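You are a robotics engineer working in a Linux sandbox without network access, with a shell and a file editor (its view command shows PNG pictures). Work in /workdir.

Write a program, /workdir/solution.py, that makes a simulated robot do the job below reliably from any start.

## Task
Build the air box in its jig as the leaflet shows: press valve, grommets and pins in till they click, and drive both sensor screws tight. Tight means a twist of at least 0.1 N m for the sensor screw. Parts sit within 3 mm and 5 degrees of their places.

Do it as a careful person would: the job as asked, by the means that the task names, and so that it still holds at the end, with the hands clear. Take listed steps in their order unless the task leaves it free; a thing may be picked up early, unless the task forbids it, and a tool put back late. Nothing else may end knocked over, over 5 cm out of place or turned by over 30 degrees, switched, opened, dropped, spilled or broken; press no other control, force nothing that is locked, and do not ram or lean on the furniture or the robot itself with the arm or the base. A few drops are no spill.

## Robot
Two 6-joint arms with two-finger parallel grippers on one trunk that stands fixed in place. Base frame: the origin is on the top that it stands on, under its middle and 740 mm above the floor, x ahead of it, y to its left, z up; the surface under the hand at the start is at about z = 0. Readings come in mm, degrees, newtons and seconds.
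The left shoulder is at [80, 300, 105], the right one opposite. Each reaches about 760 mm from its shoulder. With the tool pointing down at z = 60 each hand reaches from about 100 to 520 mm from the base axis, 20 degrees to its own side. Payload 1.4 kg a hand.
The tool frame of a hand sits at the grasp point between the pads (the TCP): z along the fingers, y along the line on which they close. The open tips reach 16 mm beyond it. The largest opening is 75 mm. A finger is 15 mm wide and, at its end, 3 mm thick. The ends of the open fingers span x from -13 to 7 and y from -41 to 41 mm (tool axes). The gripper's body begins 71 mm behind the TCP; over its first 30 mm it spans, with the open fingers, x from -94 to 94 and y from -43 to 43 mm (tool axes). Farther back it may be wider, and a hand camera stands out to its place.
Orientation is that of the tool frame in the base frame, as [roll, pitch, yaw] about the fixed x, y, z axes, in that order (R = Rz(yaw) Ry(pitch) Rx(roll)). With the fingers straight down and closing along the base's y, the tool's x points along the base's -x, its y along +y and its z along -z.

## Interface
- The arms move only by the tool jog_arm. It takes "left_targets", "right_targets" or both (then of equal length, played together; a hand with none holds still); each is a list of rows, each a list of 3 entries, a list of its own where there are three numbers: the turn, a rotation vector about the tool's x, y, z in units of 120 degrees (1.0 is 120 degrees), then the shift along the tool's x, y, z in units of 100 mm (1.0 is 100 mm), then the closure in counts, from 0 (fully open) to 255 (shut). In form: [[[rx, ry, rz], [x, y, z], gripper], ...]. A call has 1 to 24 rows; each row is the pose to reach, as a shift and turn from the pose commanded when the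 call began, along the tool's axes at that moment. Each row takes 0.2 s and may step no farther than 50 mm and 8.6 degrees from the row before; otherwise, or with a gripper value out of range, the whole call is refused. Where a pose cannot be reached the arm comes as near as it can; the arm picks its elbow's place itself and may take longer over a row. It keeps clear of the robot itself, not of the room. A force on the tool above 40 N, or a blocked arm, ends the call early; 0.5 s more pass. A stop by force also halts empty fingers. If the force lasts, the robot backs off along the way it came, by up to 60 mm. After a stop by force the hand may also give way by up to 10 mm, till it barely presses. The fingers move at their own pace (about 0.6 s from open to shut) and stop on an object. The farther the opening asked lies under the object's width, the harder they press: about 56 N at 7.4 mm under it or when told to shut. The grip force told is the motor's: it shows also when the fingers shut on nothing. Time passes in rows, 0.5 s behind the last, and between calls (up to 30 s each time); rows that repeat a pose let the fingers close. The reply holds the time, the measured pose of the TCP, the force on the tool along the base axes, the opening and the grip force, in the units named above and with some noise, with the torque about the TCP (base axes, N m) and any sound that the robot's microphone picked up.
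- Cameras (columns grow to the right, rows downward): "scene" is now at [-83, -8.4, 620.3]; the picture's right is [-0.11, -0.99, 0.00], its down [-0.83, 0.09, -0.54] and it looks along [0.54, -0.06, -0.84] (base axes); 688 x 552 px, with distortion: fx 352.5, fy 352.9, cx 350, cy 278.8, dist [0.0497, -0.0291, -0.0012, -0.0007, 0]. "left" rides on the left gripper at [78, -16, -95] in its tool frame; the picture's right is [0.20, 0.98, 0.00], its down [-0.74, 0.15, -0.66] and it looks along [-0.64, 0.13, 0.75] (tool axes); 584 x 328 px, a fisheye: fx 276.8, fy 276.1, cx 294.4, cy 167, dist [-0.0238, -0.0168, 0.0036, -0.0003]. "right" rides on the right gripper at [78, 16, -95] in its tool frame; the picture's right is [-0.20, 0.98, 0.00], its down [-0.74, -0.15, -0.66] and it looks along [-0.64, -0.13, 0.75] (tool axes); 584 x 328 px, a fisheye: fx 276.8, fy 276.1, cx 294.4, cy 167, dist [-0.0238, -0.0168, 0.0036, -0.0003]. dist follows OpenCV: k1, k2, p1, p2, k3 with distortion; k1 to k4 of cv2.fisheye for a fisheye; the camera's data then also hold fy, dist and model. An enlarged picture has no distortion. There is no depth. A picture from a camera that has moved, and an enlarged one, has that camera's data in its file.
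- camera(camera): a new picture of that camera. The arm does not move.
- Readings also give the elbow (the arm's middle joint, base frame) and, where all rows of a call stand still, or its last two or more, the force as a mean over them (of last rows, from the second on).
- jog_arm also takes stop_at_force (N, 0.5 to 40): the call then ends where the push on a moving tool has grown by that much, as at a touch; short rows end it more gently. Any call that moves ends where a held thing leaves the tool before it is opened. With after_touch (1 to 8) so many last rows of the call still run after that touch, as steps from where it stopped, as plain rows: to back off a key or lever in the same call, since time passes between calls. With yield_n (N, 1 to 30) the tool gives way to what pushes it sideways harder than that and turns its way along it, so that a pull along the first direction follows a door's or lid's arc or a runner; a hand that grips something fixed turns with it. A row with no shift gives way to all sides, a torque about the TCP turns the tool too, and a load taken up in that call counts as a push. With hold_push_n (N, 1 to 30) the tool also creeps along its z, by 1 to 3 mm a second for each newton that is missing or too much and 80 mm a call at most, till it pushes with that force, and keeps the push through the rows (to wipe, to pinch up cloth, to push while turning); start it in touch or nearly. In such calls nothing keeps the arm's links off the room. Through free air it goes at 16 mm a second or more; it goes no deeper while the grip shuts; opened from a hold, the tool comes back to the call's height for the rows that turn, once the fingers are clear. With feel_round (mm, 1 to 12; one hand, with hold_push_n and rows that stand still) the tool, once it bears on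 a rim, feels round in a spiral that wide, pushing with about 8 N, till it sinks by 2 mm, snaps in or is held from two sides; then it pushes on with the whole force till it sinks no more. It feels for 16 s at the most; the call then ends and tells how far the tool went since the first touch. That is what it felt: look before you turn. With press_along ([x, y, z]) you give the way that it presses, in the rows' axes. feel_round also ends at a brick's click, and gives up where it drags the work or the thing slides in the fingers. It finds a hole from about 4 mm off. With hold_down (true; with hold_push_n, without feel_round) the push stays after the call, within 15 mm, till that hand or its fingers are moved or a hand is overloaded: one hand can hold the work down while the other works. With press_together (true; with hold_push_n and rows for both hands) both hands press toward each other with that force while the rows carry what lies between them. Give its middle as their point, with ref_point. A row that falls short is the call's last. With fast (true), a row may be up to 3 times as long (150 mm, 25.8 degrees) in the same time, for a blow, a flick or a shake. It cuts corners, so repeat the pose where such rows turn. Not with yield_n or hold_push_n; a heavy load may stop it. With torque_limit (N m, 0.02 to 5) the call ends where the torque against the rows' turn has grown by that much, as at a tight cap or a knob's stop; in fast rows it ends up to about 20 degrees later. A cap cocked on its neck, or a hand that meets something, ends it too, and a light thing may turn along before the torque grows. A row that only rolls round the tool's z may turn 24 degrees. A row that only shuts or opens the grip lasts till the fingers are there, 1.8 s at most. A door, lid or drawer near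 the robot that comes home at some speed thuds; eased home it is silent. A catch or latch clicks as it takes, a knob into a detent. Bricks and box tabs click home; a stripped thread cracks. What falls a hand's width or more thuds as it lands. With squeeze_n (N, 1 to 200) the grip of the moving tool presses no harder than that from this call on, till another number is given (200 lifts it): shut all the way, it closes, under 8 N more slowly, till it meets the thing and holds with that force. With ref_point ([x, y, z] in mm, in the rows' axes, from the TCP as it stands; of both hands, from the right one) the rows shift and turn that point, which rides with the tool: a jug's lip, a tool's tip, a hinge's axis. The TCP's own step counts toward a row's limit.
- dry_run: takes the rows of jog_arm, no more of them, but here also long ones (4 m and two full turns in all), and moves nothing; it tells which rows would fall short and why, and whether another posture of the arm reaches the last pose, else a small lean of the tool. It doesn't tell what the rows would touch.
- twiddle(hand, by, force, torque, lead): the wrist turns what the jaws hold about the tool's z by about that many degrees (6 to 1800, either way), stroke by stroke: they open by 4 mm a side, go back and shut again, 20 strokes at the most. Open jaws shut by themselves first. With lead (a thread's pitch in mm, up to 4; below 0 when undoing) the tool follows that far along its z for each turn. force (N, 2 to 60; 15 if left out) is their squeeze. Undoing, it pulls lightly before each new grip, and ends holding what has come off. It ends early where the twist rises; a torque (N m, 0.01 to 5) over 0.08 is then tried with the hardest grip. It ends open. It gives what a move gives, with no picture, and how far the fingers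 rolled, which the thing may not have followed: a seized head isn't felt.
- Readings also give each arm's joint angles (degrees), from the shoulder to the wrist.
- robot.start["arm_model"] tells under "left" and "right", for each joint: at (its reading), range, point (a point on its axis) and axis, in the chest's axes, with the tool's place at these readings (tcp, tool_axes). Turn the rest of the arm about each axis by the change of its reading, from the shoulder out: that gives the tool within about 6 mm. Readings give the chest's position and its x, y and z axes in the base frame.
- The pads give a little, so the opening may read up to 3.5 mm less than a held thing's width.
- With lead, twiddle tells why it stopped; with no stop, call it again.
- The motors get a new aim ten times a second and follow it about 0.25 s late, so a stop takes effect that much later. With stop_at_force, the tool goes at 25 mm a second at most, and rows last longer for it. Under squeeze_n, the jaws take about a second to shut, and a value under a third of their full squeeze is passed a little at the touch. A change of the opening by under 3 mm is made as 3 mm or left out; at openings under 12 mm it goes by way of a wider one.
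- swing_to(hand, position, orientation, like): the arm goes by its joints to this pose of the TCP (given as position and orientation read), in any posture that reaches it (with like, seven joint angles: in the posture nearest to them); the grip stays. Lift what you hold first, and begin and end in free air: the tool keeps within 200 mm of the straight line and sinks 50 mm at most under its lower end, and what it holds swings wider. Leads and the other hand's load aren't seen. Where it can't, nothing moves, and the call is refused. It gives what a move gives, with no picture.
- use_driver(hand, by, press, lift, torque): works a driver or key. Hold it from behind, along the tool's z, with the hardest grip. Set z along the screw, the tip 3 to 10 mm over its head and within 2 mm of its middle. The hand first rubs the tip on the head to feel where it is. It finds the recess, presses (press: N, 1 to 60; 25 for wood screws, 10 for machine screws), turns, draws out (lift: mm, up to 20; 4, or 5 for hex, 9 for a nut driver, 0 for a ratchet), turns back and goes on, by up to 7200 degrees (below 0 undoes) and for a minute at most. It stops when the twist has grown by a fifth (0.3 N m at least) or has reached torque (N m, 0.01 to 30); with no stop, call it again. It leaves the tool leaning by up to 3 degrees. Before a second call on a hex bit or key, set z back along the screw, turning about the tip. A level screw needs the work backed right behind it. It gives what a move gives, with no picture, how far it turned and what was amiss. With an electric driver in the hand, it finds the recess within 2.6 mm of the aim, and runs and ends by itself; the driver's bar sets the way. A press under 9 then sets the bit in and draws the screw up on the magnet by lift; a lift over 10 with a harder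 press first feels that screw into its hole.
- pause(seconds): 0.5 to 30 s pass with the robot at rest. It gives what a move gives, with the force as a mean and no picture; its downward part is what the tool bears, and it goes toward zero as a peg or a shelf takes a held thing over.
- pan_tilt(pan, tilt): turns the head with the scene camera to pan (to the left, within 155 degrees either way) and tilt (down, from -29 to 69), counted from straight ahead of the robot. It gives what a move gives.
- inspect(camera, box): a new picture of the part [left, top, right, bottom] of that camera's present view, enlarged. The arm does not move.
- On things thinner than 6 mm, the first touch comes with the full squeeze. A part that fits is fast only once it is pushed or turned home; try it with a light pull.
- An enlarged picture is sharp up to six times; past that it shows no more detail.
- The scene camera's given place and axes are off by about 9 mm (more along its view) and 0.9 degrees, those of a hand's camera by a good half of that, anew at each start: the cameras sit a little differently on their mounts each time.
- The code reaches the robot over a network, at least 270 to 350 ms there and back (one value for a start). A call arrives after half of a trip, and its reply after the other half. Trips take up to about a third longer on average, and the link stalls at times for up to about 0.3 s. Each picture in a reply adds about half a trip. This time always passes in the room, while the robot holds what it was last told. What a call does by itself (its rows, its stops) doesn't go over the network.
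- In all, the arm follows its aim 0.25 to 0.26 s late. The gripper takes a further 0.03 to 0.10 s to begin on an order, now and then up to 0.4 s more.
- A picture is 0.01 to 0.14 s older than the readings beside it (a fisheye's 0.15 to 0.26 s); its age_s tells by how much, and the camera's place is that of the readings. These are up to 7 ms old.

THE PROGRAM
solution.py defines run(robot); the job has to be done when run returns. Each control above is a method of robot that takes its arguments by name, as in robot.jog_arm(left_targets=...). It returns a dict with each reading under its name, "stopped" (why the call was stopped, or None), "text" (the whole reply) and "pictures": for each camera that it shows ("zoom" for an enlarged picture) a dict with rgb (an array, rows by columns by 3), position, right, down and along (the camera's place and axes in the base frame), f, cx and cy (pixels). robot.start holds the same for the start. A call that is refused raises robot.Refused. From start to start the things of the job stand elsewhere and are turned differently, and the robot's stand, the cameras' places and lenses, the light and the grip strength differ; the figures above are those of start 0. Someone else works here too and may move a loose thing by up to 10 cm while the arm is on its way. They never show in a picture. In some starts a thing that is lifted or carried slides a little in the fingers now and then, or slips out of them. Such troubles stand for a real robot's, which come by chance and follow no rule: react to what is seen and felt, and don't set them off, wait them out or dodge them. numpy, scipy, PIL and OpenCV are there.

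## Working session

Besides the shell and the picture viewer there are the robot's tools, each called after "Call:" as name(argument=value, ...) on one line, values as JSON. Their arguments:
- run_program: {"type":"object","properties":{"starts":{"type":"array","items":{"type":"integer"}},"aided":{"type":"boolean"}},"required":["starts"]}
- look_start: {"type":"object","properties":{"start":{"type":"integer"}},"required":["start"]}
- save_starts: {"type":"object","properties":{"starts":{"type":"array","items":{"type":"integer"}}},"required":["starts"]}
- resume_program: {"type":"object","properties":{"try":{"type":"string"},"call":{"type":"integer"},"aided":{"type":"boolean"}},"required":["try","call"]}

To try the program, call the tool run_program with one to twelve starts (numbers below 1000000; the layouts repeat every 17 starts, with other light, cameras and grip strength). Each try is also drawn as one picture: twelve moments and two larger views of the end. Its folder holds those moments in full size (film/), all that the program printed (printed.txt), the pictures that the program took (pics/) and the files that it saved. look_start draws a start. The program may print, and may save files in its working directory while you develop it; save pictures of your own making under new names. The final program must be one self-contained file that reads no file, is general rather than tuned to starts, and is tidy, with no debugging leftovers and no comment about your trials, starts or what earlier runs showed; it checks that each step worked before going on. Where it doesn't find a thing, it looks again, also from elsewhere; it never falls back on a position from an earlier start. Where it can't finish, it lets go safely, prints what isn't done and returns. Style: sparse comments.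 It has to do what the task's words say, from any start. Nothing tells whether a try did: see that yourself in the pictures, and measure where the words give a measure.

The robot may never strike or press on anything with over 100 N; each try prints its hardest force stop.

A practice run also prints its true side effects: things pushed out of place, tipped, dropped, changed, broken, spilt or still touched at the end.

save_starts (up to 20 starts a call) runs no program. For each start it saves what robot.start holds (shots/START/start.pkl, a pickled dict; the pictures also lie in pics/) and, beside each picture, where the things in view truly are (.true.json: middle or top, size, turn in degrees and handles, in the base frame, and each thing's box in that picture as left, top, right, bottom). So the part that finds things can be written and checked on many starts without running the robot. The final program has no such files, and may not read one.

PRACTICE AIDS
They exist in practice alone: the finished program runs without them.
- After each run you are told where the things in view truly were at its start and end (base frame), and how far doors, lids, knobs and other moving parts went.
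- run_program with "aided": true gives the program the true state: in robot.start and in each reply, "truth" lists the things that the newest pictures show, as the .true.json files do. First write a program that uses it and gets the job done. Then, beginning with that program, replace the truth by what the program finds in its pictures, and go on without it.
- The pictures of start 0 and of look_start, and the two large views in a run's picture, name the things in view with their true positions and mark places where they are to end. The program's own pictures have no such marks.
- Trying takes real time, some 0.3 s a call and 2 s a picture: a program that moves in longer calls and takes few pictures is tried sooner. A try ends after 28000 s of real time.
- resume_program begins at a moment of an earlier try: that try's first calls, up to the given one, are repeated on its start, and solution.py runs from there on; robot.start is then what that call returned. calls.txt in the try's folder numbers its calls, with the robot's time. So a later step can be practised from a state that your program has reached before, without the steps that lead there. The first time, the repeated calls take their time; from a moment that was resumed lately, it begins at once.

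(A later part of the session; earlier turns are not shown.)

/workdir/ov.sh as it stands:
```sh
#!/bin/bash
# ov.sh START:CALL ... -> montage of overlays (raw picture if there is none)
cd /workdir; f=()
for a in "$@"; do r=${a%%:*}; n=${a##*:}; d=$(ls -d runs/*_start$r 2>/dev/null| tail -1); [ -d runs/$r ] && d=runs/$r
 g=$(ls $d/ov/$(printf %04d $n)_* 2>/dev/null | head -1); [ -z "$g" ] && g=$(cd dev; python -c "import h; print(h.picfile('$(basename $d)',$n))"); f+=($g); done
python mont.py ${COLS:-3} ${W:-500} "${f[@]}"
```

Call:
run_program(starts=[170,172,173,174,175,176,178,179,181,183,185,186], aided=true)

```text
start 170: the program ran to its end; ended at 753 s after 326 calls; force stops 0; side effects: none; picture: runs/038_start170/film.png
truly, at the start (base frame, mm): compact housing middle [482.0, 195.0, 35.0], turned -90.0 degrees; panel filter middle [528.0, -109.0, 29.0], turned -89.0 degrees; compact cover middle [487.0, -422.0, 39.0], turned -98.0 degrees; plug-in sensor middle [190.0, -193.0, 24.0], turned -86.0 degrees; drain valve middle [319.0, -26.0, 21.0], turned -154.0 degrees; mount grommet middle [475.0, -13.0, 11.0], turned 75.0 degrees; mount grommet middle [89.0, 7.0, 11.0], turned -38.0 degrees; mount grommet middle [109.0, 159.0, 11.0], turned 82.0 degrees; locking pin middle [279.0, 29.0, 20.0], turned 41.0 degrees; locking pin middle [230.0, 165.0, 8.0], turned 93.0 degrees; locking pin middle [329.0, 382.0, 8.0], turned 110.0 degrees; locking pin middle [370.0, 110.0, 8.0], turned 27.0 degrees; sensor screw middle [460.0, -265.0, 4.0], turned 12.0 degrees; stubby screwdriver middle [296.0, -455.0, 66.0], turned -87.0 degrees; notebook middle [700.0, 400.0, 7.0], turned -81.0 degrees; leaflet middle [742.0, -65.0, 133.0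], turned -93.0 degrees
truly, at the end (base frame, mm): compact housing middle [336.0, -100.0, 47.0], turned -89.0 degrees; panel filter middle [528.0, -109.0, 29.0], turned -89.0 degrees; compact cover middle [487.0, -422.0, 39.0], turned -98.0 degrees; plug-in sensor middle [190.0, -193.0, 24.0], turned -86.0 degrees; drain valve middle [319.0, -60.0, 26.0], turned -154.0 degrees; mount grommet middle [475.0, -13.0, 11.0], turned 75.0 degrees; mount grommet middle [374.0, -224.0, 67.0], turned -143.0 degrees; mount grommet middle [334.0, 24.0, 67.0], turned -114.0 degrees; locking pin middle [176.0, -40.0, 8.0], turned -44.0 degrees; locking pin middle [230.0, 165.0, 8.0], turned 93.0 degrees; locking pin middle [329.0, 382.0, 8.0], turned 110.0 degrees; locking pin middle [370.0, 110.0, 8.0], turned 27.0 degrees; sensor screw middle [173.0, -413.0, 4.0], turned -73.0 degrees
Setback: no way to move the grommet
Setback: no way to move the grommet
Setback: no way to move the grommet
Setback: no way to move the grommet
Setback: no way to move the grommet

start 172: the program ran to its end; ended at 2807 s after 1145 calls; force stops 0; side effects: none; picture: runs/038_start172/film.png
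truly, at the start (base frame, mm): compact housing middle [482.0, 95.0, 35.0], turned -90.0 degrees; panel filter middle [515.0, -200.0, 29.0], turned 173.0 degrees; compact cover middle [495.0, -563.0, 39.0], turned 176.0 degrees; plug-in sensor middle [255.0, -156.0, 36.0], turned 83.0 degrees; drain valve middle [351.0, -34.0, 9.0], turned -47.0 degrees; mount grommet middle [85.0, 87.0, 11.0], turned -66.0 degrees; mount grommet middle [85.0, -2.0, 11.0], turned 173.0 degrees; mount grommet middle [118.0, -54.0, 11.0], turned -170.0 degrees; locking pin middle [164.0, -137.0, 8.0], turned -137.0 degrees; locking pin middle [228.0, 25.0, 8.0], turned 67.0 degrees; locking pin middle [222.0, -58.0, 8.0], turned 67.0 degrees; locking pin middle [326.0, -192.0, 20.0], turned 152.0 degrees; sensor screw middle [380.0, -196.0, 16.0], turned -28.0 degrees; sensor screw middle [189.0, -327.0, 4.0], turned -174.0 degrees; stubby screwdriver middle [296.0, -555.0, 66.0], turned -87.0 degrees; notebook middle [700.0, 300.0, 7.0], turned -81.0 degrees
truly, at the end (base frame, mm): compact housing middle [336.0, -199.0, 47.0], turned -90.0 degrees; panel filter middle [334.0, -198.0, 66.0], turned -90.0 degrees; compact cover middle [334.0, -199.0, 115.0], turned -91.0 degrees; plug-in sensor middle [328.0, -171.0, 140.0], turned -91.0 degrees; mount grommet middle [372.0, -323.0, 67.0], turned -141.0 degrees; mount grommet middle [296.0, -323.0, 67.0], turned 39.0 degrees; mount grommet middle [334.0, -75.0, 67.0], turned 162.0 degrees; locking pin middle [414.0, -259.0, 87.0], turned -135.0 degrees; locking pin middle [414.0, -139.0, 87.0], turned 82.0 degrees; locking pin middle [254.0, -259.0, 87.0], turned 169.0 degrees; locking pin middle [254.0, -139.0, 87.0], turned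 109.0 degrees
Setback: the screw is not where it was

start 173: the program ran to its end; ended at 2246 s after 944 calls; force stops 1, the hardest at 40 N; side effects: none; picture: runs/038_start173/film.png
truly, at the start (base frame, mm): compact housing middle [458.0, 609.0, 35.0], turned 89.0 degrees; panel filter middle [517.0, 338.0, 29.0], turned -2.0 degrees; compact cover middle [454.0, -1.0, 39.0], turned -94.0 degrees; plug-in sensor middle [179.0, 213.0, 24.0], turned 157.0 degrees; drain valve middle [381.0, 277.0, 21.0], turned -65.0 degrees; mount grommet middle [252.0, 752.0, 11.0], turned 124.0 degrees; mount grommet middle [189.0, 635.0, 11.0], turned 139.0 degrees; mount grommet middle [120.0, 442.0, 11.0], turned 22.0 degrees; locking pin middle [183.0, 724.0, 8.0], turned -14.0 degrees; locking pin middle [193.0, 687.0, 8.0], turned 35.0 degrees; locking pin middle [213.0, 334.0, 8.0], turned -169.0 degrees; locking pin middle [295.0, 321.0, 20.0], turned -145.0 degrees; sensor screw middle [168.0, 50.0, 4.0], turned -116.0 degrees; sensor screw middle [204.0, 162.0, 4.0], turned 132.0 degrees; stubby screwdriver middle [296.0, -55.0, 66.0], turned -87.0 degrees; leaflet middle [737.0, 324.0, 133.0], turned -93.0 degrees
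truly, at the end (base frame, mm): compact housing middle [337.0, 300.0, 47.0], turned -91.0 degrees; panel filter middle [335.0, 300.0, 66.0], turned -90.0 degrees; compact cover middle [335.0, 300.0, 115.0], turned -91.0 degrees; plug-in sensor middle [329.0, 329.0, 140.0], turned -92.0 degrees; drain valve middle [321.0, 340.0, 26.0], turned -51.0 degrees; mount grommet middle [371.0, 176.0, 67.0], turned 65.0 degrees; mount grommet middle [337.0, 424.0, 67.0], turned 124.0 degrees; mount grommet middle [295.0, 176.0, 67.0], turned -99.0 degrees; locking pin middle [254.0, 241.0, 87.0], turned -134.0 degrees; locking pin middle [256.0, 361.0, 87.0], turned 135.0 degrees; locking pin middle [414.0, 239.0, 87.0], turned -63.0 degrees; locking pin middle [416.0, 359.0, 87.0], turned 108.0 degrees

start 174: the program ran to its end; ended at 839 s after 439 calls; force stops 1, the hardest at 40 N; side effects: none; picture: runs/038_start174/film.png
truly, at the start (base frame, mm): compact housing middle [482.0, -5.0, 35.0], turned -90.0 degrees; panel filter middle [521.0, -332.0, 29.0], turned 114.0 degrees; compact cover middle [526.0, -672.0, 39.0], turned 87.0 degrees; plug-in sensor middle [189.0, -457.0, 24.0], turned 150.0 degrees; drain valve middle [361.0, -138.0, 9.0], turned 144.0 degrees; mount grommet middle [323.0, -297.0, 23.0], turned 156.0 degrees; mount grommet middle [374.0, -37.0, 13.0], turned -148.0 degrees; mount grommet middle [105.0, -1.0, 11.0], turned 124.0 degrees; locking pin middle [369.0, -89.0, 8.0], turned -47.0 degrees; locking pin middle [224.0, -86.0, 8.0], turned 56.0 degrees; locking pin middle [212.0, -145.0, 8.0], turned -23.0 degrees; locking pin middle [268.0, 132.0, 8.0], turned -146.0 degrees; sensor screw middle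 [323.0, -415.0, 16.0], turned -72.0 degrees; sensor screw middle [200.0, -395.0, 4.0], turned 164.0 degrees; notebook middle [700.0, 200.0, 7.0], turned -81.0 degrees; leaflet middle [739.0, -237.0, 133.0], turned -92.0 degrees
truly, at the end (base frame, mm): compact housing middle [336.0, -300.0, 47.0], turned -90.0 degrees; panel filter middle [334.0, -300.0, 66.0], turned 90.0 degrees; compact cover middle [248.0, -800.0, 39.0], turned 12.0 degrees; plug-in sensor middle [189.0, -457.0, 24.0], turned 150.0 degrees; mount grommet middle [335.0, -176.0, 67.0], turned 155.0 degrees; mount grommet middle [296.0, -424.0, 67.0], turned -117.0 degrees; mount grommet middle [372.0, -424.0, 67.0], turned -11.0 degrees; locking pin middle [369.0, -89.0, 8.0], turned -47.0 degrees; locking pin middle [224.0, -86.0, 8.0], turned 56.0 degrees; locking pin middle [212.0, -145.0, 8.0], turned -23.0 degrees; locking pin middle [268.0, 132.0, 8.0], turned -146.0 degrees; sensor screw middle [111.0, -560.0, 4.0], turned -138.0 degrees; sensor screw middle [200.0, -395.0, 4.0], turned 164.0 degrees
Setback: the cover is not where it was
Setback: the cover is not where it was
Setback: the cover is not where it was
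Setback: no way to move the cover
Setback: no way to move the cover

start 175: the program ran to its end; ended at 2606 s after 1092 calls; force stops 0; side effects: none; picture: runs/038_start175/film.png
truly, at the start (base frame, mm): compact housing middle [480.0, 544.0, 35.0], turned -90.0 degrees; panel filter middle [541.0, 113.0, 29.0], turned 108.0 degrees; compact cover middle [527.0, -119.0, 39.0], turned -172.0 degrees; plug-in sensor middle [169.0, 89.0, 24.0], turned 133.0 degrees; drain valve middle [375.0, 191.0, 21.0], turned -66.0 degrees; mount grommet middle [340.0, 253.0, 23.0], turned 173.0 degrees; mount grommet middle [80.0, 608.0, 11.0], turned 133.0 degrees; mount grommet middle [211.0, 220.0, 11.0], turned 60.0 degrees; locking pin middle [176.0, 565.0, 8.0], turned 136.0 degrees; locking pin middle [307.0, 680.0, 8.0], turned -158.0 degrees; locking pin middle [284.0, 237.0, 20.0], turned -11.0 degrees; sensor screw middle [372.0, 142.0, 16.0], turned -169.0 degrees; sensor screw middle [390.0, 6.0, 4.0], turned -75.0 degrees; stubby screwdriver middle [296.0, -155.0, 66.0], turned -87.0 degrees; boxed filter middle [730.0, -350.0, 65.0], turned -102.0 degrees; leaflet middle [755.0, 194.0, 133.0], turned -89.0 degrees
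truly, at the end (base frame, mm): compact housing middle [337.0, 201.0, 47.0], turned -91.0 degrees; panel filter middle [336.0, 201.0, 66.0], turned 89.0 degrees; compact cover middle [335.0, 201.0, 115.0], turned -91.0 degrees; plug-in sensor middle [330.0, 229.0, 140.0], turned -91.0 degrees; drain valve middle [321.0, 241.0, 26.0], turned -157.0 degrees; mount grommet middle [337.0, 325.0, 67.0], turned -159.0 degrees; mount grommet middle [295.0, 77.0, 67.0], turned -31.0 degrees; mount grommet middle [371.0, 76.0, 67.0], turned 13.0 degrees; locking pin middle [254.0, 142.0, 87.0], turned 180.0 degrees; locking pin middle [256.0, 262.0, 87.0], turned 104.0 degrees; locking pin middle [414.0, 140.0, 87.0], turned -92.0 degrees; locking pin middle [416.0, 260.0, 87.0], turned 108.0 degrees; sensor screw middle [335.0, 206.0, 139.0], turned 156.0 degrees; sensor screw middle [336.0, 254.0, 139.0], turned 24.0 degrees
Setback: the arm would meet the robot

start 176: the program ran to its end; ended at 2370 s after 1010 calls; force stops 0; side effects: none; picture: runs/038_start176/film.png
truly, at the start (base frame, mm): compact housing middle [477.0, 511.0, 35.0], turned -92.0 degrees; panel filter middle [524.0, 181.0, 29.0], turned -92.0 degrees; compact cover middle [494.0, -76.0, 39.0], turned -86.0 degrees; plug-in sensor middle [183.0, 84.0, 24.0], turned -63.0 degrees; drain valve middle [177.0, 172.0, 9.0], turned 107.0 degrees; mount grommet middle [384.0, 696.0, 11.0], turned -136.0 degrees; mount grommet middle [274.0, 373.0, 11.0], turned -168.0 degrees; mount grommet middle [100.0, 486.0, 11.0], turned 79.0 degrees; locking pin middle [192.0, 306.0, 8.0], turned -5.0 degrees; locking pin middle [266.0, 197.0, 20.0], turned -14.0 degrees; locking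 pin middle [208.0, 354.0, 8.0], turned -107.0 degrees; sensor screw middle [371.0, -37.0, 4.0], turned 15.0 degrees; sensor screw middle [309.0, 124.0, 16.0], turned -56.0 degrees; stubby screwdriver middle [296.0, -155.0, 66.0], turned -87.0 degrees; leaflet middle [706.0, 214.0, 133.0], turned -90.0 degrees; boxed filter middle [730.0, -350.0, 65.0], turned -102.0 degrees
truly, at the end (base frame, mm): compact housing middle [337.0, 201.0, 47.0], turned -90.0 degrees; panel filter middle [337.0, 201.0, 66.0], turned -90.0 degrees; compact cover middle [335.0, 201.0, 115.0], turned -90.0 degrees; plug-in sensor middle [329.0, 230.0, 140.0], turned -91.0 degrees; mount grommet middle [374.0, 77.0, 67.0], turned 119.0 degrees; mount grommet middle [336.0, 325.0, 67.0], turned 149.0 degrees; mount grommet middle [298.0, 77.0, 67.0], turned 19.0 degrees; locking pin middle [416.0, 141.0, 87.0], turned -123.0 degrees; locking pin middle [256.0, 261.0, 87.0], turned 95.0 degrees; locking pin middle [416.0, 261.0, 87.0], turned 93.0 degrees; locking pin middle [256.0, 141.0, 87.0], turned -173.0 degrees; sensor screw middle [335.0, 206.0, 139.0], turned 137.0 degrees; sensor screw middle [335.0, 254.0, 139.0], turned 24.0 degrees

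start 178: the program ran to its end; ended at 2836 s after 1175 calls; force stops 1, the hardest at 40 N; side effects: none; picture: runs/038_start178/film.png
truly, at the start (base frame, mm): compact housing middle [482.0, 345.0, 35.0], turned -90.0 degrees; panel filter middle [521.0, -4.0, 29.0], turned -89.0 degrees; compact cover middle [567.0, -276.0, 39.0], turned -88.0 degrees; plug-in sensor middle [404.0, 136.0, 36.0], turned 158.0 degrees; mount grommet middle [270.0, 155.0, 23.0], turned 27.0 degrees; mount grommet middle [303.0, 90.0, 23.0], turned -115.0 degrees; mount grommet middle [338.0, 224.0, 14.0], turned -78.0 degrees; locking pin middle [230.0, 379.0, 8.0], turned 71.0 degrees; locking pin middle [366.0, 348.0, 8.0], turned -51.0 degrees; locking pin middle [270.0, 492.0, 8.0], turned -105.0 degrees; locking pin middle [366.0, 495.0, 8.0], turned 95.0 degrees; sensor screw middle [305.0, -13.0, 16.0], turned 178.0 degrees; sensor screw middle [314.0, -130.0, 4.0], turned -79.0 degrees; stubby screwdriver middle [295.0, -305.0, 66.0], turned -86.0 degrees; leaflet middle [733.0, 118.0, 133.0], turned -96.0 degrees; pen pot middle [780.0, -280.0, 49.0], turned -90.0 degrees
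truly, at the end (base frame, mm): compact housing middle [337.0, 51.0, 47.0], turned -90.0 degrees; panel filter middle [336.0, 52.0, 66.0], turned -91.0 degrees; compact cover middle [336.0, 52.0, 115.0], turned -90.0 degrees; plug-in sensor middle [330.0, 81.0, 140.0], turned -93.0 degrees; mount grommet middle [336.0, 175.0, 67.0], turned 99.0 degrees; mount grommet middle [372.0, -73.0, 67.0], turned 20.0 degrees; mount grommet middle [296.0, -73.0, 67.0], turned -161.0 degrees; locking pin middle [255.0, -8.0, 87.0], turned 179.0 degrees; locking pin middle [415.0, -10.0, 87.0], turned -87.0 degrees; locking pin middle [256.0, 112.0, 87.0], turned 165.0 degrees; locking pin middle [416.0, 110.0, 87.0], turned 65.0 degrees
Setback: the sensor is not where it was

start 179: the program ran to its end; ended at 2782 s after 1190 calls; force stops 0; side effects: none; picture: runs/038_start179/film.png
truly, at the start (base frame, mm): compact housing middle [432.0, 145.0, 35.0], turned -90.0 degrees; panel filter middle [486.0, -272.0, 29.0], turned 104.0 degrees; compact cover middle [437.0, -510.0, 39.0], turned 168.0 degrees; plug-in sensor middle [265.0, -173.0, 36.0], turned 124.0 degrees; drain valve middle [237.0, -41.0, 21.0], turned -110.0 degrees; mount grommet middle [329.0, 334.0, 11.0], turned 8.0 degrees; mount grommet middle [476.0, -117.0, 11.0], turned 174.0 degrees; mount grommet middle [70.0, 133.0, 11.0], turned -34.0 degrees; locking pin middle [304.0, -73.0, 20.0], turned 176.0 degrees; locking pin middle [143.0, 1.0, 8.0], turned 9.0 degrees; locking pin middle [470.0, -19.0, 8.0], turned -175.0 degrees; locking pin middle [342.0, -22.0, 20.0], turned -17.0 degrees; sensor screw middle [272.0, -109.0, 16.0], turned 44.0 degrees; sensor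 screw middle [180.0, -234.0, 4.0], turned -110.0 degrees; stubby screwdriver middle [246.0, -505.0, 66.0], turned -87.0 degrees; notebook middle [650.0, 350.0, 7.0], turned -81.0 degrees
truly, at the end (base frame, mm): compact housing middle [287.0, -149.0, 47.0], turned -91.0 degrees; compact cover middle [286.0, -148.0, 115.0], turned -91.0 degrees; plug-in sensor middle [279.0, -119.0, 140.0], turned -91.0 degrees; mount grommet middle [246.0, -273.0, 67.0], turned -70.0 degrees; mount grommet middle [287.0, -25.0, 67.0], turned -158.0 degrees; mount grommet middle [322.0, -274.0, 67.0], turned -127.0 degrees; locking pin middle [366.0, -90.0, 87.0], turned -24.0 degrees; locking pin middle [204.0, -208.0, 87.0], turned 137.0 degrees; locking pin middle [364.0, -210.0, 87.0], turned -94.0 degrees; locking pin middle [206.0, -88.0, 87.0], turned 174.0 degrees; sensor screw middle [286.0, -143.0, 139.0], turned -121.0 degrees; sensor screw middle [287.0, -95.0, 139.0], turned -101.0 degrees
Setback: the sensor is not where it was

start 181: the program ran to its end; ended at 2934 s after 1313 calls; force stops 0; side effects: none; picture: runs/038_start181/film.png
truly, at the start (base frame, mm): compact housing middle [432.0, 145.0, 35.0], turned -90.0 degrees; panel filter middle [511.0, -119.0, 29.0], turned -84.0 degrees; compact cover middle [496.0, -452.0, 39.0], turned 7.0 degrees; plug-in sensor middle [151.0, -475.0, 24.0], turned 47.0 degrees; drain valve middle [301.0, -101.0, 21.0], turned 71.0 degrees; mount grommet middle [118.0, -8.0, 11.0], turned -62.0 degrees; mount grommet middle [265.0, 346.0, 11.0], turned 38.0 degrees; mount grommet middle [147.0, 107.0, 11.0], turned -143.0 degrees; locking pin middle [242.0, -53.0, 20.0], turned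 -149.0 degrees; locking pin middle [163.0, 227.0, 8.0], turned 70.0 degrees; locking pin middle [343.0, -76.0, 20.0], turned -110.0 degrees; locking pin middle [234.0, 285.0, 8.0], turned 148.0 degrees; sensor screw middle [422.0, -254.0, 4.0], turned -134.0 degrees; sensor screw middle [310.0, -215.0, 16.0], turned -70.0 degrees; stubby screwdriver middle [246.0, -505.0, 66.0], turned -87.0 degrees; notebook middle [650.0, 350.0, 7.0], turned -81.0 degrees
truly, at the end (base frame, mm): compact housing middle [286.0, -150.0, 47.0], turned -91.0 degrees; panel filter middle [285.0, -150.0, 66.0], turned -91.0 degrees; compact cover middle [284.0, -151.0, 115.0], turned -91.0 degrees; plug-in sensor middle [279.0, -122.0, 140.0], turned -91.0 degrees; mount grommet middle [321.0, -275.0, 67.0], turned -47.0 degrees; mount grommet middle [245.0, -274.0, 67.0], turned 7.0 degrees; mount grommet middle [286.0, -26.0, 67.0], turned 22.0 degrees; locking pin middle [204.0, -210.0, 87.0], turned 139.0 degrees; locking pin middle [365.0, -91.0, 87.0], turned -61.0 degrees; locking pin middle [205.0, -90.0, 87.0], turned -153.0 degrees; locking pin middle [364.0, -211.0, 87.0], turned 4.0 degrees; sensor screw middle [285.0, -146.0, 139.0], turned 6.0 degrees; sensor screw middle [285.0, -98.0, 139.0], turned -10.0 degrees
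Setback: the valve is not where it was
Setback: the pin is not where it was
Setback: out of reach
Setback: the screw is not where it was

start 183: the program ran to its end; ended at 2392 s after 1385 calls; force stops 0; side effects: none; picture: runs/038_start183/film.png
truly, at the start (base frame, mm): compact housing middle [482.0, 195.0, 35.0], turned -90.0 degrees; panel filter middle [517.0, -162.0, 29.0], turned 82.0 degrees; compact cover middle [526.0, -473.0, 39.0], turned -169.0 degrees; plug-in sensor middle [165.0, -127.0, 24.0], turned -71.0 degrees; drain valve middle [388.0, 261.0, 9.0], turned -101.0 degrees; mount grommet middle [151.0, 185.0, 11.0], turned 99.0 degrees; mount grommet middle [163.0, -44.0, 11.0], turned 39.0 degrees; mount grommet middle [332.0, -169.0, 23.0], turned -129.0 degrees; locking pin middle [255.0, 373.0, 8.0], turned -13.0 degrees; locking pin middle [335.0, -36.0, 20.0], turned -48.0 degrees; locking pin middle [203.0, 119.0, 8.0], turned 93.0 degrees; locking pin middle [257.0, 8.0, 20.0], turned -144.0 degrees; sensor screw middle [248.0, -234.0, 16.0], turned 68.0 degrees; sensor screw middle [419.0, -323.0, 4.0], turned -136.0 degrees; stubby screwdriver middle [296.0, -455.0, 66.0], turned -87.0 degrees; notebook middle [700.0, 400.0, 7.0], turned -81.0 degrees
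truly, at the end (base frame, mm): compact housing middle [336.0, -99.0, 47.0], turned -89.0 degrees; panel filter middle [335.0, -99.0, 66.0], turned 91.0 degrees; compact cover middle [334.0, -98.0, 115.0], turned -89.0 degrees; plug-in sensor middle [327.0, -69.0, 140.0], turned -89.0 degrees; drain valve middle [319.0, -59.0, 26.0], turned 50.0 degrees; mount grommet middle [298.0, -224.0, 67.0], turned 41.0 degrees; mount grommet middle [333.0, 25.0, 67.0], turned 71.0 degrees; mount grommet middle [374.0, -223.0, 67.0], turned -54.0 degrees; locking pin middle [414.0, -38.0, 87.0], turned 116.0 degrees; locking pin middle [415.0, -158.0, 87.0], turned -126.0 degrees; locking pin middle [255.0, -160.0, 87.0], turned 121.0 degrees; locking pin middle [254.0, -40.0, 87.0], turned -164.0 degrees; sensor screw middle [334.0, -104.0, 145.0], turned -53.0 degrees; sensor screw middle [333.0, -45.0, 145.0], turned 121.0 degrees
Setback: the screw is not where it was
Setback: no screw is to be seen
Setback: no way to move the screw
Setback: the screw is not where it was
Setback: the screw is not where it was

start 185: the program ran to its end; ended at 2666 s after 1141 calls; force stops 0; side effects: none; picture: runs/038_start185/film.png
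truly, at the start (base frame, mm): compact housing middle [482.0, 195.0, 35.0], turned -90.0 degrees; panel filter middle [509.0, -117.0, 29.0], turned -71.0 degrees; compact cover middle [470.0, -415.0, 39.0], turned 44.0 degrees; plug-in sensor middle [360.0, -169.0, 36.0], turned -13.0 degrees; drain valve middle [202.0, 333.0, 9.0], turned -150.0 degrees; mount grommet middle [339.0, 426.0, 11.0], turned 155.0 degrees; mount grommet middle [299.0, -4.0, 23.0], turned 43.0 degrees; mount grommet middle [209.0, -29.0, 11.0], turned -52.0 degrees; locking pin middle [219.0, 21.0, 8.0], turned 118.0 degrees; locking pin middle [357.0, -112.0, 20.0], turned -43.0 degrees; locking pin middle [174.0, 143.0, 8.0], turned 112.0 degrees; locking pin middle [324.0, 358.0, 8.0], turned 11.0 degrees; sensor screw middle [294.0, -139.0, 16.0], turned 15.0 degrees; sensor screw middle [175.0, -250.0, 4.0], turned 143.0 degrees; stubby screwdriver middle [296.0, -455.0, 66.0], turned -87.0 degrees; notebook middle [700.0, 400.0, 7.0], turned -81.0 degrees
truly, at the end (base frame, mm): compact housing middle [337.0, -99.0, 47.0], turned -90.0 degrees; panel filter middle [335.0, -99.0, 66.0], turned -90.0 degrees; compact cover middle [336.0, -98.0, 115.0], turned -90.0 degrees; plug-in sensor middle [330.0, -70.0, 140.0], turned -90.0 degrees; mount grommet middle [336.0, 25.0, 67.0], turned 64.0 degrees; mount grommet middle [296.0, -223.0, 67.0], turned 30.0 degrees; mount grommet middle [372.0, -223.0, 67.0], turned -100.0 degrees; locking pin middle [415.0, -160.0, 87.0], turned -84.0 degrees; locking pin middle [256.0, -39.0, 87.0], turned -177.0 degrees; locking pin middle [255.0, -159.0, 88.0], turned 120.0 degrees; locking pin middle [416.0, -40.0, 87.0], turned 76.0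 degrees; sensor screw middle [337.0, -45.0, 139.0], turned 47.0 degrees; sensor screw middle [336.0, -93.0, 139.0], turned 174.0 degrees
Setback: the screw is not where it was

start 186: the program ran to its end; ended at 1948 s after 969 calls; force stops 0; side effects: none; picture: runs/038_start186/film.png
truly, at the start (base frame, mm): compact housing middle [461.0, 115.0, 35.0], turned -89.0 degrees; panel filter middle [551.0, -144.0, 29.0], turned -84.0 degrees; compact cover middle [493.0, -443.0, 39.0], turned 114.0 degrees; plug-in sensor middle [420.0, -211.0, 36.0], turned -88.0 degrees; drain valve middle [199.0, 53.0, 9.0], turned -11.0 degrees; mount grommet middle [56.0, 109.0, 11.0], turned 52.0 degrees; mount grommet middle [126.0, -147.0, 11.0], turned 5.0 degrees; mount grommet middle [168.0, 233.0, 11.0], turned -28.0 degrees; locking pin middle [438.0, -70.0, 8.0], turned 111.0 degrees; locking pin middle [299.0, -31.0, 8.0], turned 163.0 degrees; locking pin middle [290.0, -208.0, 20.0], turned 161.0 degrees; locking pin middle [287.0, -125.0, 20.0], turned 178.0 degrees; sensor screw middle [209.0, -389.0, 4.0], turned 137.0 degrees; sensor screw middle [156.0, -255.0, 4.0], turned 160.0 degrees; stubby screwdriver middle [296.0, -555.0, 66.0], turned -87.0 degrees; notebook middle [700.0, 300.0, 7.0], turned -81.0 degrees
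truly, at the end (base frame, mm): compact housing middle [337.0, -200.0, 47.0], turned -90.0 degrees; panel filter middle [337.0, -199.0, 66.0], turned -90.0 degrees; compact cover middle [337.0, -200.0, 115.0], turned -90.0 degrees; plug-in sensor middle [331.0, -170.0, 140.0], turned -90.0 degrees; mount grommet middle [298.0, -324.0, 67.0], turned -52.0 degrees; mount grommet middle [336.0, -76.0, 67.0], turned 64.0 degrees; mount grommet middle [374.0, -324.0, 67.0], turned -101.0 degrees; locking pin middle [416.0, -260.0, 87.0], turned -92.0 degrees; locking pin middle [256.0, -260.0, 87.0], turned 137.0 degrees; locking pin middle [416.0, -140.0, 87.0], turned 101.0 degrees; locking pin middle [256.0, -140.0, 88.0], turned -166.0 degrees; sensor screw middle [297.0, -228.0, 118.0], turned 173.0 degrees; sensor screw middle [337.0, -147.0, 145.0], turned 88.0 degrees
Setback: the screw is not where it was
Setback: no way to move the screw
Setback: the screw is not where it was
Setback: the screw is not where it was
Setback: the screw is not where it was
```

```bash
cd /workdir; cat lg.sh; for s in 172 173 175 176 178 179 181 185 183 186; do echo "$s $(grep STEP runs/038_start$s/log.txt | awk '{for(i=1;i<=NF;i++) if($i=="real") printf "%s:%s ", $3, $(i+1)}' | sed 's/s / /g')"; done; grep -h "END screw" runs/038_start{172,173,178}/log.txt
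```

```text
#!/bin/bash
# lg.sh START [depth 0..3] [from call] [to call]
d=$(ls -d /workdir/runs/*_start$1 | tail -1); [ -d /workdir/runs/$1 ] && d=/workdir/runs/$1
awk -v D=${2:-1} -v a=${3:-0} -v b=${4:-99999} '{n=substr($0,1,4)+0; if (substr($0,1,4)!~/^ *[0-9]+$/) {if(last>=a&&last<=b)print; next}; last=n; r=substr($0,6); match(r,/^ */); if (RLENGTH<=2*D && n>=a && n<=b) print}' $d/log.txt | grep -v -E "TEXT \[.stops so far[^']*.\] *$" | sed -E "s/  +/ /g; s/TRUE-est/T-e/" | cut -c1-${CW:-150}
172 0:0 1:434 2:771 3:826 4:883 5:931 6:983 7:1031 8:1096 9:1267 10:1401 11:1552 12:1706 13:1786 14:1932 15:2050 16:4266 17:5825 
173 0:0 1:311 2:529 3:576 4:622 5:678 6:743 7:790 8:858 9:993 10:1206 11:1340 12:1533 13:1618 14:1729 15:1830 16:2832 17:4276 
175 0:0 1:352 2:660 3:722 4:771 5:833 6:950 7:1001 8:1086 9:1223 10:1337 11:1505 12:1676 13:1763 14:2303 15:2671 16:3865 17:4621 
176 0:0 1:330 2:551 3:602 4:652 5:719 6:854 7:904 8:980 9:1121 10:1271 11:1431 12:1607 13:1689 14:1792 15:1956 16:3284 17:4270 
178 0:1 1:338 2:663 3:717 4:788 5:859 6:1055 7:1118 8:1293 9:1489 10:1597 11:1715 12:1924 13:2099 14:2365 15:2480 16:3796 17:4741 
179 0:0 1:309 2:759 3:822 4:879 5:949 6:1015 7:1076 8:1145 9:1378 10:1563 11:1776 12:1928 13:2022 14:2227 15:2352 16:3846 17:4763 
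181 0:34 1:345 2:745 3:806 4:866 5:918 6:995 7:1055 8:1164 9:1282 10:1460 11:1650 12:1961 13:2048 14:2234 15:2584 16:4010 17:4812 
185 0:34 1:358 2:777 3:833 4:888 5:954 6:1006 7:1062 8:1178 9:1279 10:1426 11:1566 12:1774 13:1855 14:2066 15:2173 16:3169 17:4151 
183 0:0 1:309 2:581 3:685 4:745 5:809 6:860 7:964 8:1024 9:1228 10:1387 11:1587 12:1733 13:1826 14:1997 
186 0:0 1:369 2:630 3:803 4:857 5:920 6:978 7:1024 8:1086 9:1211 10:1389 11:1583 12:1749 13:1836 14:1991 
1145 END screw [0.0 54.0 139.0] -134.00 0 [130.0, 148.0]
1145 END screw [-1.0 6.0 139.0] -148.00 0 [130.0, 148.0]
 944 END screw [1.0 53.0 139.0] 81.00 0 [130.0, 148.0]
 944 END screw [0.0 5.0 139.0] 91.00 0 [130.0, 148.0]
1175 END screw [2.0 55.0 139.0] 59.00 0 [130.0, 148.0]
1175 END screw [1.0 7.0 139.0] -137.00 0 [130.0, 148.0]
```

```bash
cd /workdir; CW=150 ./lg.sh 170 1 | tail -28; echo; CW=170 ./lg.sh 174 2 | awk '/STEP 7/{p=1} p' | head -70
```

```text
 325 pick left grommet k 63 at [475.1 -13.0 11.2] tilt 180
 325 pick -> no room for the hand at the grommet w 29.60
 325 pick left grommet k 63 at [475.1 -13.0 11.2] tilt 180
 325 pick -> no room for the hand at the grommet w 29.60
 325 pick left grommet k 63 at [475.1 -13.0 11.2] tilt 180
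 325 pick -> no room for the hand at the grommet w 29.60
 325 pick left grommet k 63 at [475.1 -13.0 11.2] tilt 180
 325 pick -> no room for the hand at the grommet w 29.60
 325 pick left grommet k 63 at [475.1 -13.0 11.2] tilt 180
 325 pick -> no room for the hand at the grommet w 29.60
 325 pick left grommet k 63 at [475.1 -13.0 11.2] tilt 180
 325 pick -> no room for the hand at the grommet w 29.60
 325 !! Setback: no way to move the grommet
 325 GAVE UP fit the grommet
 326 END housing [1.0 0.0 47.0] -89.00 0 [12.0, 82.0]
 326 END filter [193.0 -9.0 29.0] -89.00 0 [0.0, 58.0]
 326 END cover [152.0 -322.0 39.0] -98.00 0 [0.0, 79.0]
 326 END sensor [-145.0 -93.0 24.0] -86.00 0 [0.0, 48.0]
 326 END valve [-16.0 40.0 26.0] -154.00 0 [17.0, 35.0]
 326 END grommet [140.0 87.0 11.0] 75.00 180 [0.0, 23.0]
 326 END grommet [39.0 -124.0 67.0] -143.00 0 [56.0, 79.0]
 326 END grommet [-1.0 124.0 67.0] -114.00 0 [56.0, 79.0]
 326 END pin [-159.0 60.0 8.0] -44.00 90 [-3.0, 19.0]
 326 END pin [-105.0 265.0 8.0] 93.00 90 [0.0, 16.0]
 326 END pin [-6.0 482.0 8.0] 110.00 90 [0.0, 16.0]
 326 END pin [35.0 210.0 8.0] 27.00 90 [-2.0, 17.0]
 326 END screw [125.0 -165.0 4.0] 12.00 78 [-4.0, 13.0]
 326 END screw [-162.0 -313.0 4.0] -73.00 78 [-4.0, 13.0]

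 325 STEP 7 fit the cover robot 636s real 861s cpu 100s mem 303
 325 pick right cover k 44 at [525.5 -672.3 38.5] tilt 0
 329 see cover [1.8 -0.5 -0.1 0.0 0.1 0.0] sup 0.78 T-e [-1.3 0.8 0.6] tilt 0/0 dyaw -0
 329 way_in lean 37 aside 0.00 spare 16.00
 335 shut 43.20
 337 grip [0.7 0.2 1.5 0.0 0.3 0.5] sup 0.75 w 43.20 T-e [-1.6 0.8 0.1] tilt 3/3 dyaw -0
 337 set_down [208.0 -816.0 0.0] tilt 0
 341 grip [-0.2 -0.0 0.2 0.0 -0.2 0.0] sup 0.73 w 43.20 T-e [-1.8 1.5 -0.8] tilt 3/3 dyaw -1
 348 see cover [-0.2 -0.0 -0.6 0.1 0.0 0.1] sup 0.80 T-e [-0.8 1.1 0.1] tilt 0/0 dyaw -0
 348 pick right cover k 10 at [207.8 -816.1 38.9] tilt 0
 351 see cover [-1.7 -0.2 0.8 -0.2 0.2 -0.0] sup 0.78 T-e [0.7 1.1 -0.7] tilt 0/0 dyaw -0
 351 way_in lean 23 aside 0.00 spare 16.00
 358 shut 39.00
 360 pick -> the cover is not where it was w 46.10
 360 !! Setback: the cover is not where it was
 360 at persist fit fetch pick
 360 recover
 373 survey 
 373 pick right cover k 10 at [208.6 -819.1 39.1] tilt 0
 378 see cover [-2.8 -1.3 0.7 -0.2 0.2 -0.2] sup 0.75 T-e [2.0 1.2 -0.8] tilt 0/0 dyaw 0
 378 way_in lean 23 aside 0.00 spare 16.00
 385 shut 39.00
 387 pick -> the cover is not where it was w 46.10
 387 !! Setback: the cover is not where it was
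 387 at persist fit fetch pick
 387 recover
 400 survey 
 400 pick right cover k 46 at [206.1 -817.9 39.3] tilt 0
 404 see cover [-1.9 -2.2 -0.1 -0.2 0.0 -0.3] sup 0.78 T-e [1.7 2.0 -0.2] tilt 0/0 dyaw -0
 404 way_in lean 23 aside 0.00 spare 16.00
 410 TEXT ['stopped in row 1 (right hand): the force on the tool passed its limit at 40 N (the readings are from after the stop); the commanded pose is now the measured o
 412 shut 43.50
 414 grip [0.7 0.1 1.3 -0.2 0.5 -0.2] sup 0.81 w 43.50 T-e [-1.1 1.1 -0.9] tilt 2/2 dyaw 0
 414 set_down [528.0 -160.0 0.0] tilt 0
 416 TEXT ['stopped in row 9 (right hand): the held thing left the tool; the commanded pose is now the measured one'] stopped in row 9 (right hand): the held thing left t
 416 !! Setback: the cover is not where it was
 416 at persist fit fetch set_down travel steer play call lose
 416 recover
 429 survey 
 429 !! Setback: no way to move the cover
 429 at persist fit fetch
 429 recover
 438 survey 
 438 !! Setback: no way to move the cover
 438 at persist fit fetch
 438 GAVE UP fit the cover
 439 END housing [1.0 0.0 47.0] -90.00 0 [12.0, 82.0]
 439 END filter [-1.0 0.0 66.0] 90.00 0 [37.0, 95.0]
 439 END cover [-87.0 -500.0 39.0] 12.00 0 [0.0, 79.0]
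 439 END sensor [-146.0 -157.0 24.0] 150.00 0 [0.0, 48.0]
 439 END valve [-15.0 40.0 26.0] 145.00 0 [17.0, 35.0]
 439 END grommet [0.0 124.0 67.0] 155.00 0 [56.0, 79.0]
 439 END grommet [-39.0 -124.0 67.0] -117.00 0 [56.0, 79.0]
 439 END grommet [37.0 -124.0 67.0] -11.00 0 [56.0, 79.0]
 439 END pin [34.0 211.0 8.0] -47.00 90 [0.0, 16.0]
 439 END pin [-111.0 214.0 8.0] 56.00 90 [0.0, 16.0]
 439 END pin [-123.0 155.0 8.0] -23.00 90 [0.0, 16.0]
 439 END pin [-67.0 432.0 8.0] -146.00 90 [0.0, 16.0]
 439 END screw [-224.0 -260.0 4.0] -138.00 78 [-4.0, 13.0]
 439 END screw [-135.0 -95.0 4.0] 164.00 78 [-4.0, 13.0]
```

```bash
cd /workdir; CW=170 ./lg.sh 170 3 | awk '/STEP 5/{p=1} p' | grep -v locate | head -14;  CW=170 ./lg.sh 174 3 325 325; CW=200 ./lg.sh 174 3 348 360 | grep -v locate; COLS=3 W=600 ./ov.sh 174:351 174:404 174:414; grep -n "def free_spots" -A3 src/f_plan.py | head -3; sed -n '/def on_table/,/def find_plates/p' src/g_find.py
```

```text
 277 STEP 5 fit the grommet robot 558s real 778s cpu 106s mem 300
 277 plan grommet [475.1 -13.0 11.2] 4.2s 17.60 l140 l50
 281 pick left grommet k 63 at [475.1 -13.0 11.2] tilt 180
 281 pick -> no room for the hand at the grommet w 29.60
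 281 plan grommet [475.1 -13.0 11.2] 3.9s 19.60 l140 l50
 281 pick left grommet k 63 at [475.1 -13.0 11.2] tilt 180
 281 pick -> no room for the hand at the grommet w 29.60
 281 plan grommet [475.1 -13.0 11.2] 3.9s 25.60 l140 l50
 281 pick left grommet k 63 at [475.1 -13.0 11.2] tilt 180
 281 pick -> no room for the hand at the grommet w 29.60
 281 plan grommet [475.1 -13.0 11.2] 4.1s 31.60 l140 l50
 281 pick left grommet k 63 at [475.1 -13.0 11.2] tilt 180
 281 pick -> no room for the hand at the grommet w 29.60
 281 plan grommet [475.1 -13.0 11.2] 4.0s 37.60 l140 l50
 325 locate r [-0.5 0.1 0.2 0.1 -0.1 0.2] jig1.00 sta0.89 hou0.49 cov0.59
 325 gauge filter True [-1.7 -0.1 -0.6 -0.4 -0.7 -0.2] sup 0.78 T-e [0.5 0.6 0.4] tilt 0/1 dyaw -179
 325 STEP 7 fit the cover robot 636s real 861s cpu 100s mem 303
 325 plan cover [525.5 -672.3 38.5] 0.7s 16.68 r38 r23
 325 pick right cover k 44 at [525.5 -672.3 38.5] tilt 0
 348 see cover [-0.2 -0.0 -0.6 0.1 0.0 0.1] sup 0.80 T-e [-0.8 1.1 0.1] tilt 0/0 dyaw -0
 348 plan cover [207.8 -816.1 38.9] 0.1s 2.72 r23
 348 pick right cover k 10 at [207.8 -816.1 38.9] tilt 0
 351 see cover [-1.7 -0.2 0.8 -0.2 0.2 -0.0] sup 0.78 T-e [0.7 1.1 -0.7] tilt 0/0 dyaw -0
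 351 way_in lean 23 aside 0.00 spare 16.00
 354 settle 1.33
 357 settle 2.26
 357 settle 2.26
 358 shut 39.00
 360 pick -> the cover is not where it was w 46.10
 360 !! Setback: the cover is not where it was
 360 at persist fit fetch pick
 360 recover
323:def free_spots(ground, mat, radius, arms, keep_off, most):
324-    """Bare places on the mat where the arms work well, spread out, the roomiest first."""
325-    step = 4
    def on_table(self, points):
        row, column = np.clip((points[..., :2] - CORNER) // 4, 0, np.array(self.table.shape) - 1).astype(int).T
        return self.table[row, column]

    def survey(self):
        """Checks the loose things from the head and looks for those that are missing."""
        wide = self.head.picture()
        grey = grey_point(wide)
        mat = from_above(wide, coloured(wide, 'mat', grey) & (tints(wide)[..., 2] > grey[2] - .7))
        self.find_table(mat)
        if not self.all(*PLATES):
            self.find_plates(wide, grey)
        for kinds in (LARGE, SMALL):
            for part in self.loose(*kinds):
                if not self.still_there(self.head.picture(part.middle, part.shape.radius + 15), part, grey):
                    self.things.remove(part)
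            for kind in set(kinds) & set(LARGE):
                if self.missing(kind):
                    self.find_large(wide, kind, grey)
        self.mat, self.unknown = (mat > 0) & self.table, 0 * self.unknown
        self.find_small(self.tiles(wide), self.head.picture, grey, skip=[
            p for p in self.mistakes if sum(norm(p - other) < 8 for other in self.mistakes) > 1])
        self.find_unknown(wide)

    def find_table(self, mat):
        _, labels, stats, _ = cv2.connectedComponentsWithStats(cv2.morphologyEx(mat, cv2.MORPH_OPEN, np.ones((7, 7))))
        cells = np.argwhere((stats[labels, cv2.CC_STAT_AREA] > 1500) & (labels > 0))[:, ::-1].astype(np.int32)
        if len(cells):
            self.table = self.table | (cv2.fillConvexPoly(0 * mat, cv2.convexHull(cells), 1) > 0)

    def find_unknown(self, wide):
        """Whatever else stands ahead on the bench counts as tall."""
        other = self.table & ~self.mat & (from_above(wide, ~widened(wide.covered(self.things), 2)) > 0) & (SPOTS[..., 0] > 300)
        other = cv2.morphologyEx(other.astype(np.uint8), cv2.MORPH_OPEN, np.ones((11, 11)))
        heights = np.minimum(16 * cv2.distanceTransform(other, cv2.DIST_L2, 3), 280)
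        self.unknown = cv2.resize(heights, tuple(CELLS[::-1].tolist()))

    def find_plates(self, wide, grey):
```

View /workdir/pics/m.png

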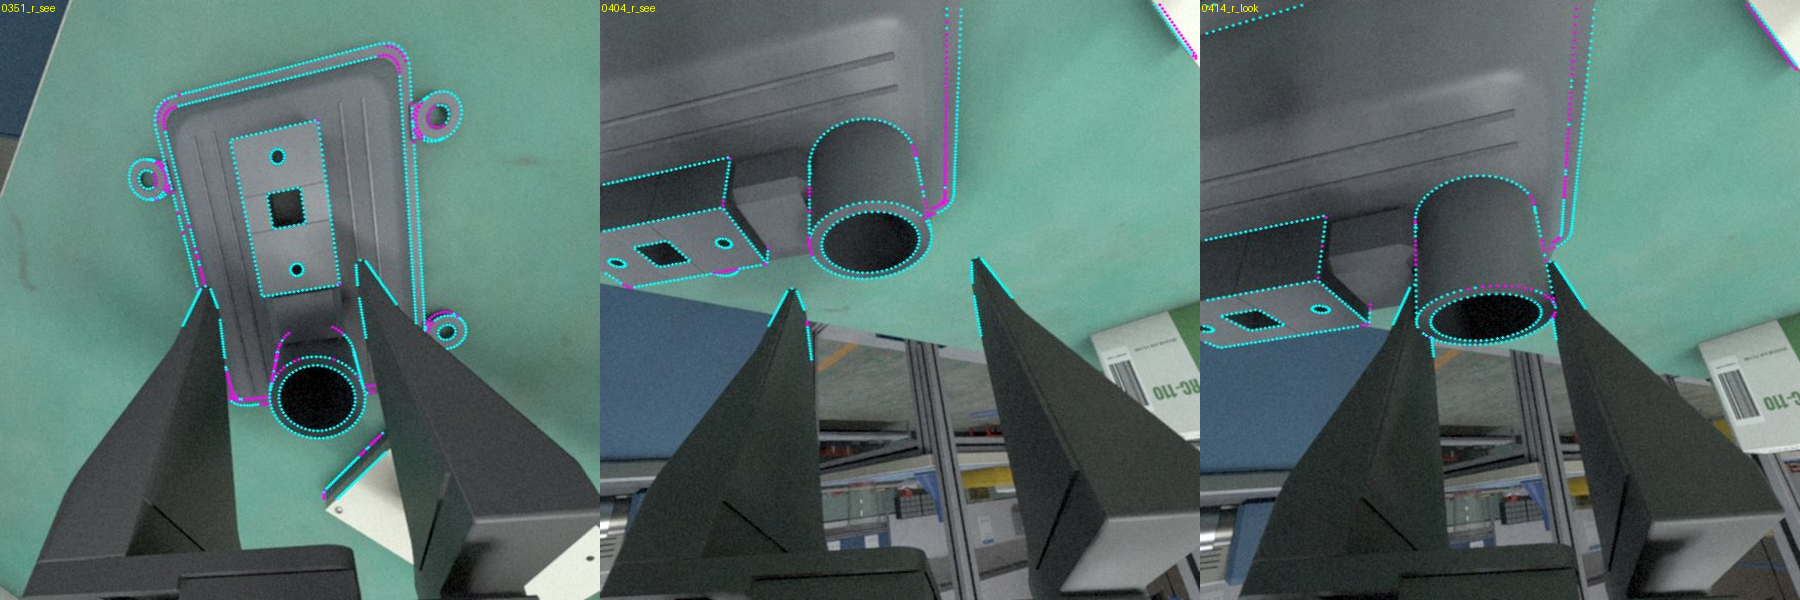

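```bash
cd /workdir; for s in 186; do CW=150 ./lg.sh $s 2 | awk '/STEP 14/{p=1} p' | grep -v -E "way_in|END|  at |tap " | sed -E 's/ sup /s/; s/ dyaw.*//' | head -150; done
```

```text
 715 STEP 14 fit the screw robot 1500s real 1991s cpu 207s mem 309
 719 pick right screw k 20 at [209.9 -388.8 4.4] tilt 77
 724 see screw [-1.0 -0.5 0.1 -0.0 0.0 -4.3]s0.77 T-e [0.1 -0.1 -0.5] tilt 78/77
 729 shut 9.40
 732 grip [-0.5 -0.4 -0.8 0.2 3.3 -0.6]s0.70 w 9.40 T-e [0.6 -0.2 -0.5] tilt 77/80
 732 insert screw tilt 0
 737 grip [-0.2 0.0 0.0 0.1 -2.0 -0.4]s0.75 w 9.40 T-e [0.0 0.7 0.8] tilt 5/2
 740 grip [0.2 0.1 -0.1 -0.1 -0.8 0.2]s0.72 w 9.40 T-e [-0.6 0.9 1.0] tilt 4/1
 740 feel_way 1 ray [0.9 -0.1 0.4] lean 75
 744 stir [3.1 2.3 7.7] [-0.1 -0.0 0.2] T-e [1.1 0.4 0.5] tilt 4/0
 744 felt [9.7 2.3 8.3] P 0.00 err [-0.6 0.1 -0.6]
 750 stir [3.8 2.2 5.8] [0.7 -1.1 -0.2] T-e [2.3 -0.3 1.8] tilt 3/1
 750 felt [4.6 2.1 7.0] P 0.00 err [-0.4 0.0 -0.4]
 754 stir [1.9 0.8 2.1] [0.6 -0.5 0.4] T-e [1.8 0.0 1.7] tilt 3/1
 755 stir [2.5 1.1 0.9] [0.7 -0.7 -0.3] T-e [2.3 -0.3 2.8] tilt 3/1
 755 felt [2.6 1.2 1.9] P 0.36 err [-0.5 -0.0 -0.4]
 760 stir [0.6 1.1 0.2] [-0.1 -0.4 0.6] T-e [1.9 0.3 1.8] tilt 4/0
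 760 felt [-0.0 1.4 1.0] P 0.86 err [0.2 -0.5 -0.3]
 765 stir [0.5 0.8 0.3] [0.0 -0.5 0.2] T-e [2.1 -0.4 1.6] tilt 4/0
 765 felt [-0.2 1.1 1.2] P 0.91 err [0.4 -0.7 -0.4]
 765 feel_way -> True False
 771 gauge screw True [11.0 -0.5 -0.4 0.2 43.2 0.1]s0.54 T-e [-7.8 49.1 -0.8] tilt 0/43
 775 gauge screw False [10.8 -0.8 -0.3 0.2 43.2 0.1]s0.17 T-e [-7.8 49.1 -0.8] tilt 0/43
 775 pick right screw k 22 at [344.8 -196.1 145.8] tilt 43
 779 see screw [-7.1 -6.2 0.0 -0.1 0.4 -8.1]s0.70 T-e [-0.8 54.8 -0.8] tilt 0/44
 784 shut 0.00
 786 pick -> the screw is not where it was w 12.00
 786 !! Setback: the screw is not where it was
 786 at persist fit clear_away fetch pick
 786 recover
 816 survey MISSING screw
 822 gauge screw True [8.7 0.1 -1.1 -0.3 45.5 -0.1]s0.59 T-e [-5.9 48.1 0.1] tilt 0/45
 826 gauge screw True [9.0 1.1 -0.8 -0.8 44.6 -0.3]s0.66 T-e [-6.1 47.1 -0.4] tilt 0/45
 826 pick right screw k 15 at [343.1 -194.1 145.4] tilt 45
 830 see screw False [560.6 -14.3 -143.4 42.9 96.2 116.1]s0.60 T-e [-570.6 66.2 140.5] tilt 0/78
 830 pick -> None w 21.10
 830 !! Setback: no way to move the screw
 830 at persist fit clear_away fetch
 830 recover
 861 survey MISSING screw
 867 gauge screw True [8.7 -0.0 -1.2 0.2 45.5 0.1]s0.56 T-e [-6.0 48.2 0.2] tilt 0/46
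 871 gauge screw True [8.8 0.1 -0.4 -0.6 43.7 -0.3]s0.59 T-e [-6.1 48.0 -0.6] tilt 0/44
 871 pick right screw k 25 at [343.1 -195.0 145.6] tilt 44
 875 see screw the screw is not where it was [0.0 0.0 0.0 0.0 0.0 0.0]s0.28 T-e [-6.1 48.0 -0.6] tilt 0/44
 875 pick -> the screw is not where it was w 21.10
 875 !! Setback: the screw is not where it was
 875 at persist fit clear_away fetch pick see_part
 875 recover
 906 survey MISSING screw
 912 gauge screw True [8.8 -0.5 -1.3 0.3 45.7 0.1]s0.64 T-e [-5.9 48.7 0.1] tilt 0/46
 916 gauge screw True [8.8 1.0 -0.4 -0.4 43.7 -0.2]s0.59 T-e [-6.1 47.1 -0.8] tilt 0/44
 916 pick right screw k 16 at [343.1 -194.1 145.8] tilt 44
 920 see screw the screw is not where it was [0.0 0.0 0.0 0.0 0.0 0.0]s0.16 T-e [-6.1 47.1 -0.8] tilt 0/44
 920 pick -> the screw is not where it was w 21.10
 920 !! Setback: the screw is not where it was
 920 at persist fit clear_away fetch pick see_part
 920 recover
 950 survey MISSING screw
 956 gauge screw True [8.8 -0.8 -1.2 -0.2 45.5 -0.1]s0.77 T-e [-6.1 49.0 0.2] tilt 0/46
 960 gauge screw True [8.8 1.0 -0.4 -0.5 43.8 -0.3]s0.61 T-e [-6.2 47.2 -0.6] tilt 0/44
 960 pick right screw k 19 at [343.2 -194.2 145.6] tilt 44
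 964 see screw the screw is not where it was [0.0 0.0 0.0 0.0 0.0 0.0]s0.08 T-e [-6.2 47.2 -0.6] tilt 0/44
 964 pick -> the screw is not where it was w 21.10
 964 !! Setback: the screw is not where it was
 964 at persist fit clear_away fetch pick see_part
 964 GAVE UP fit the screw
```

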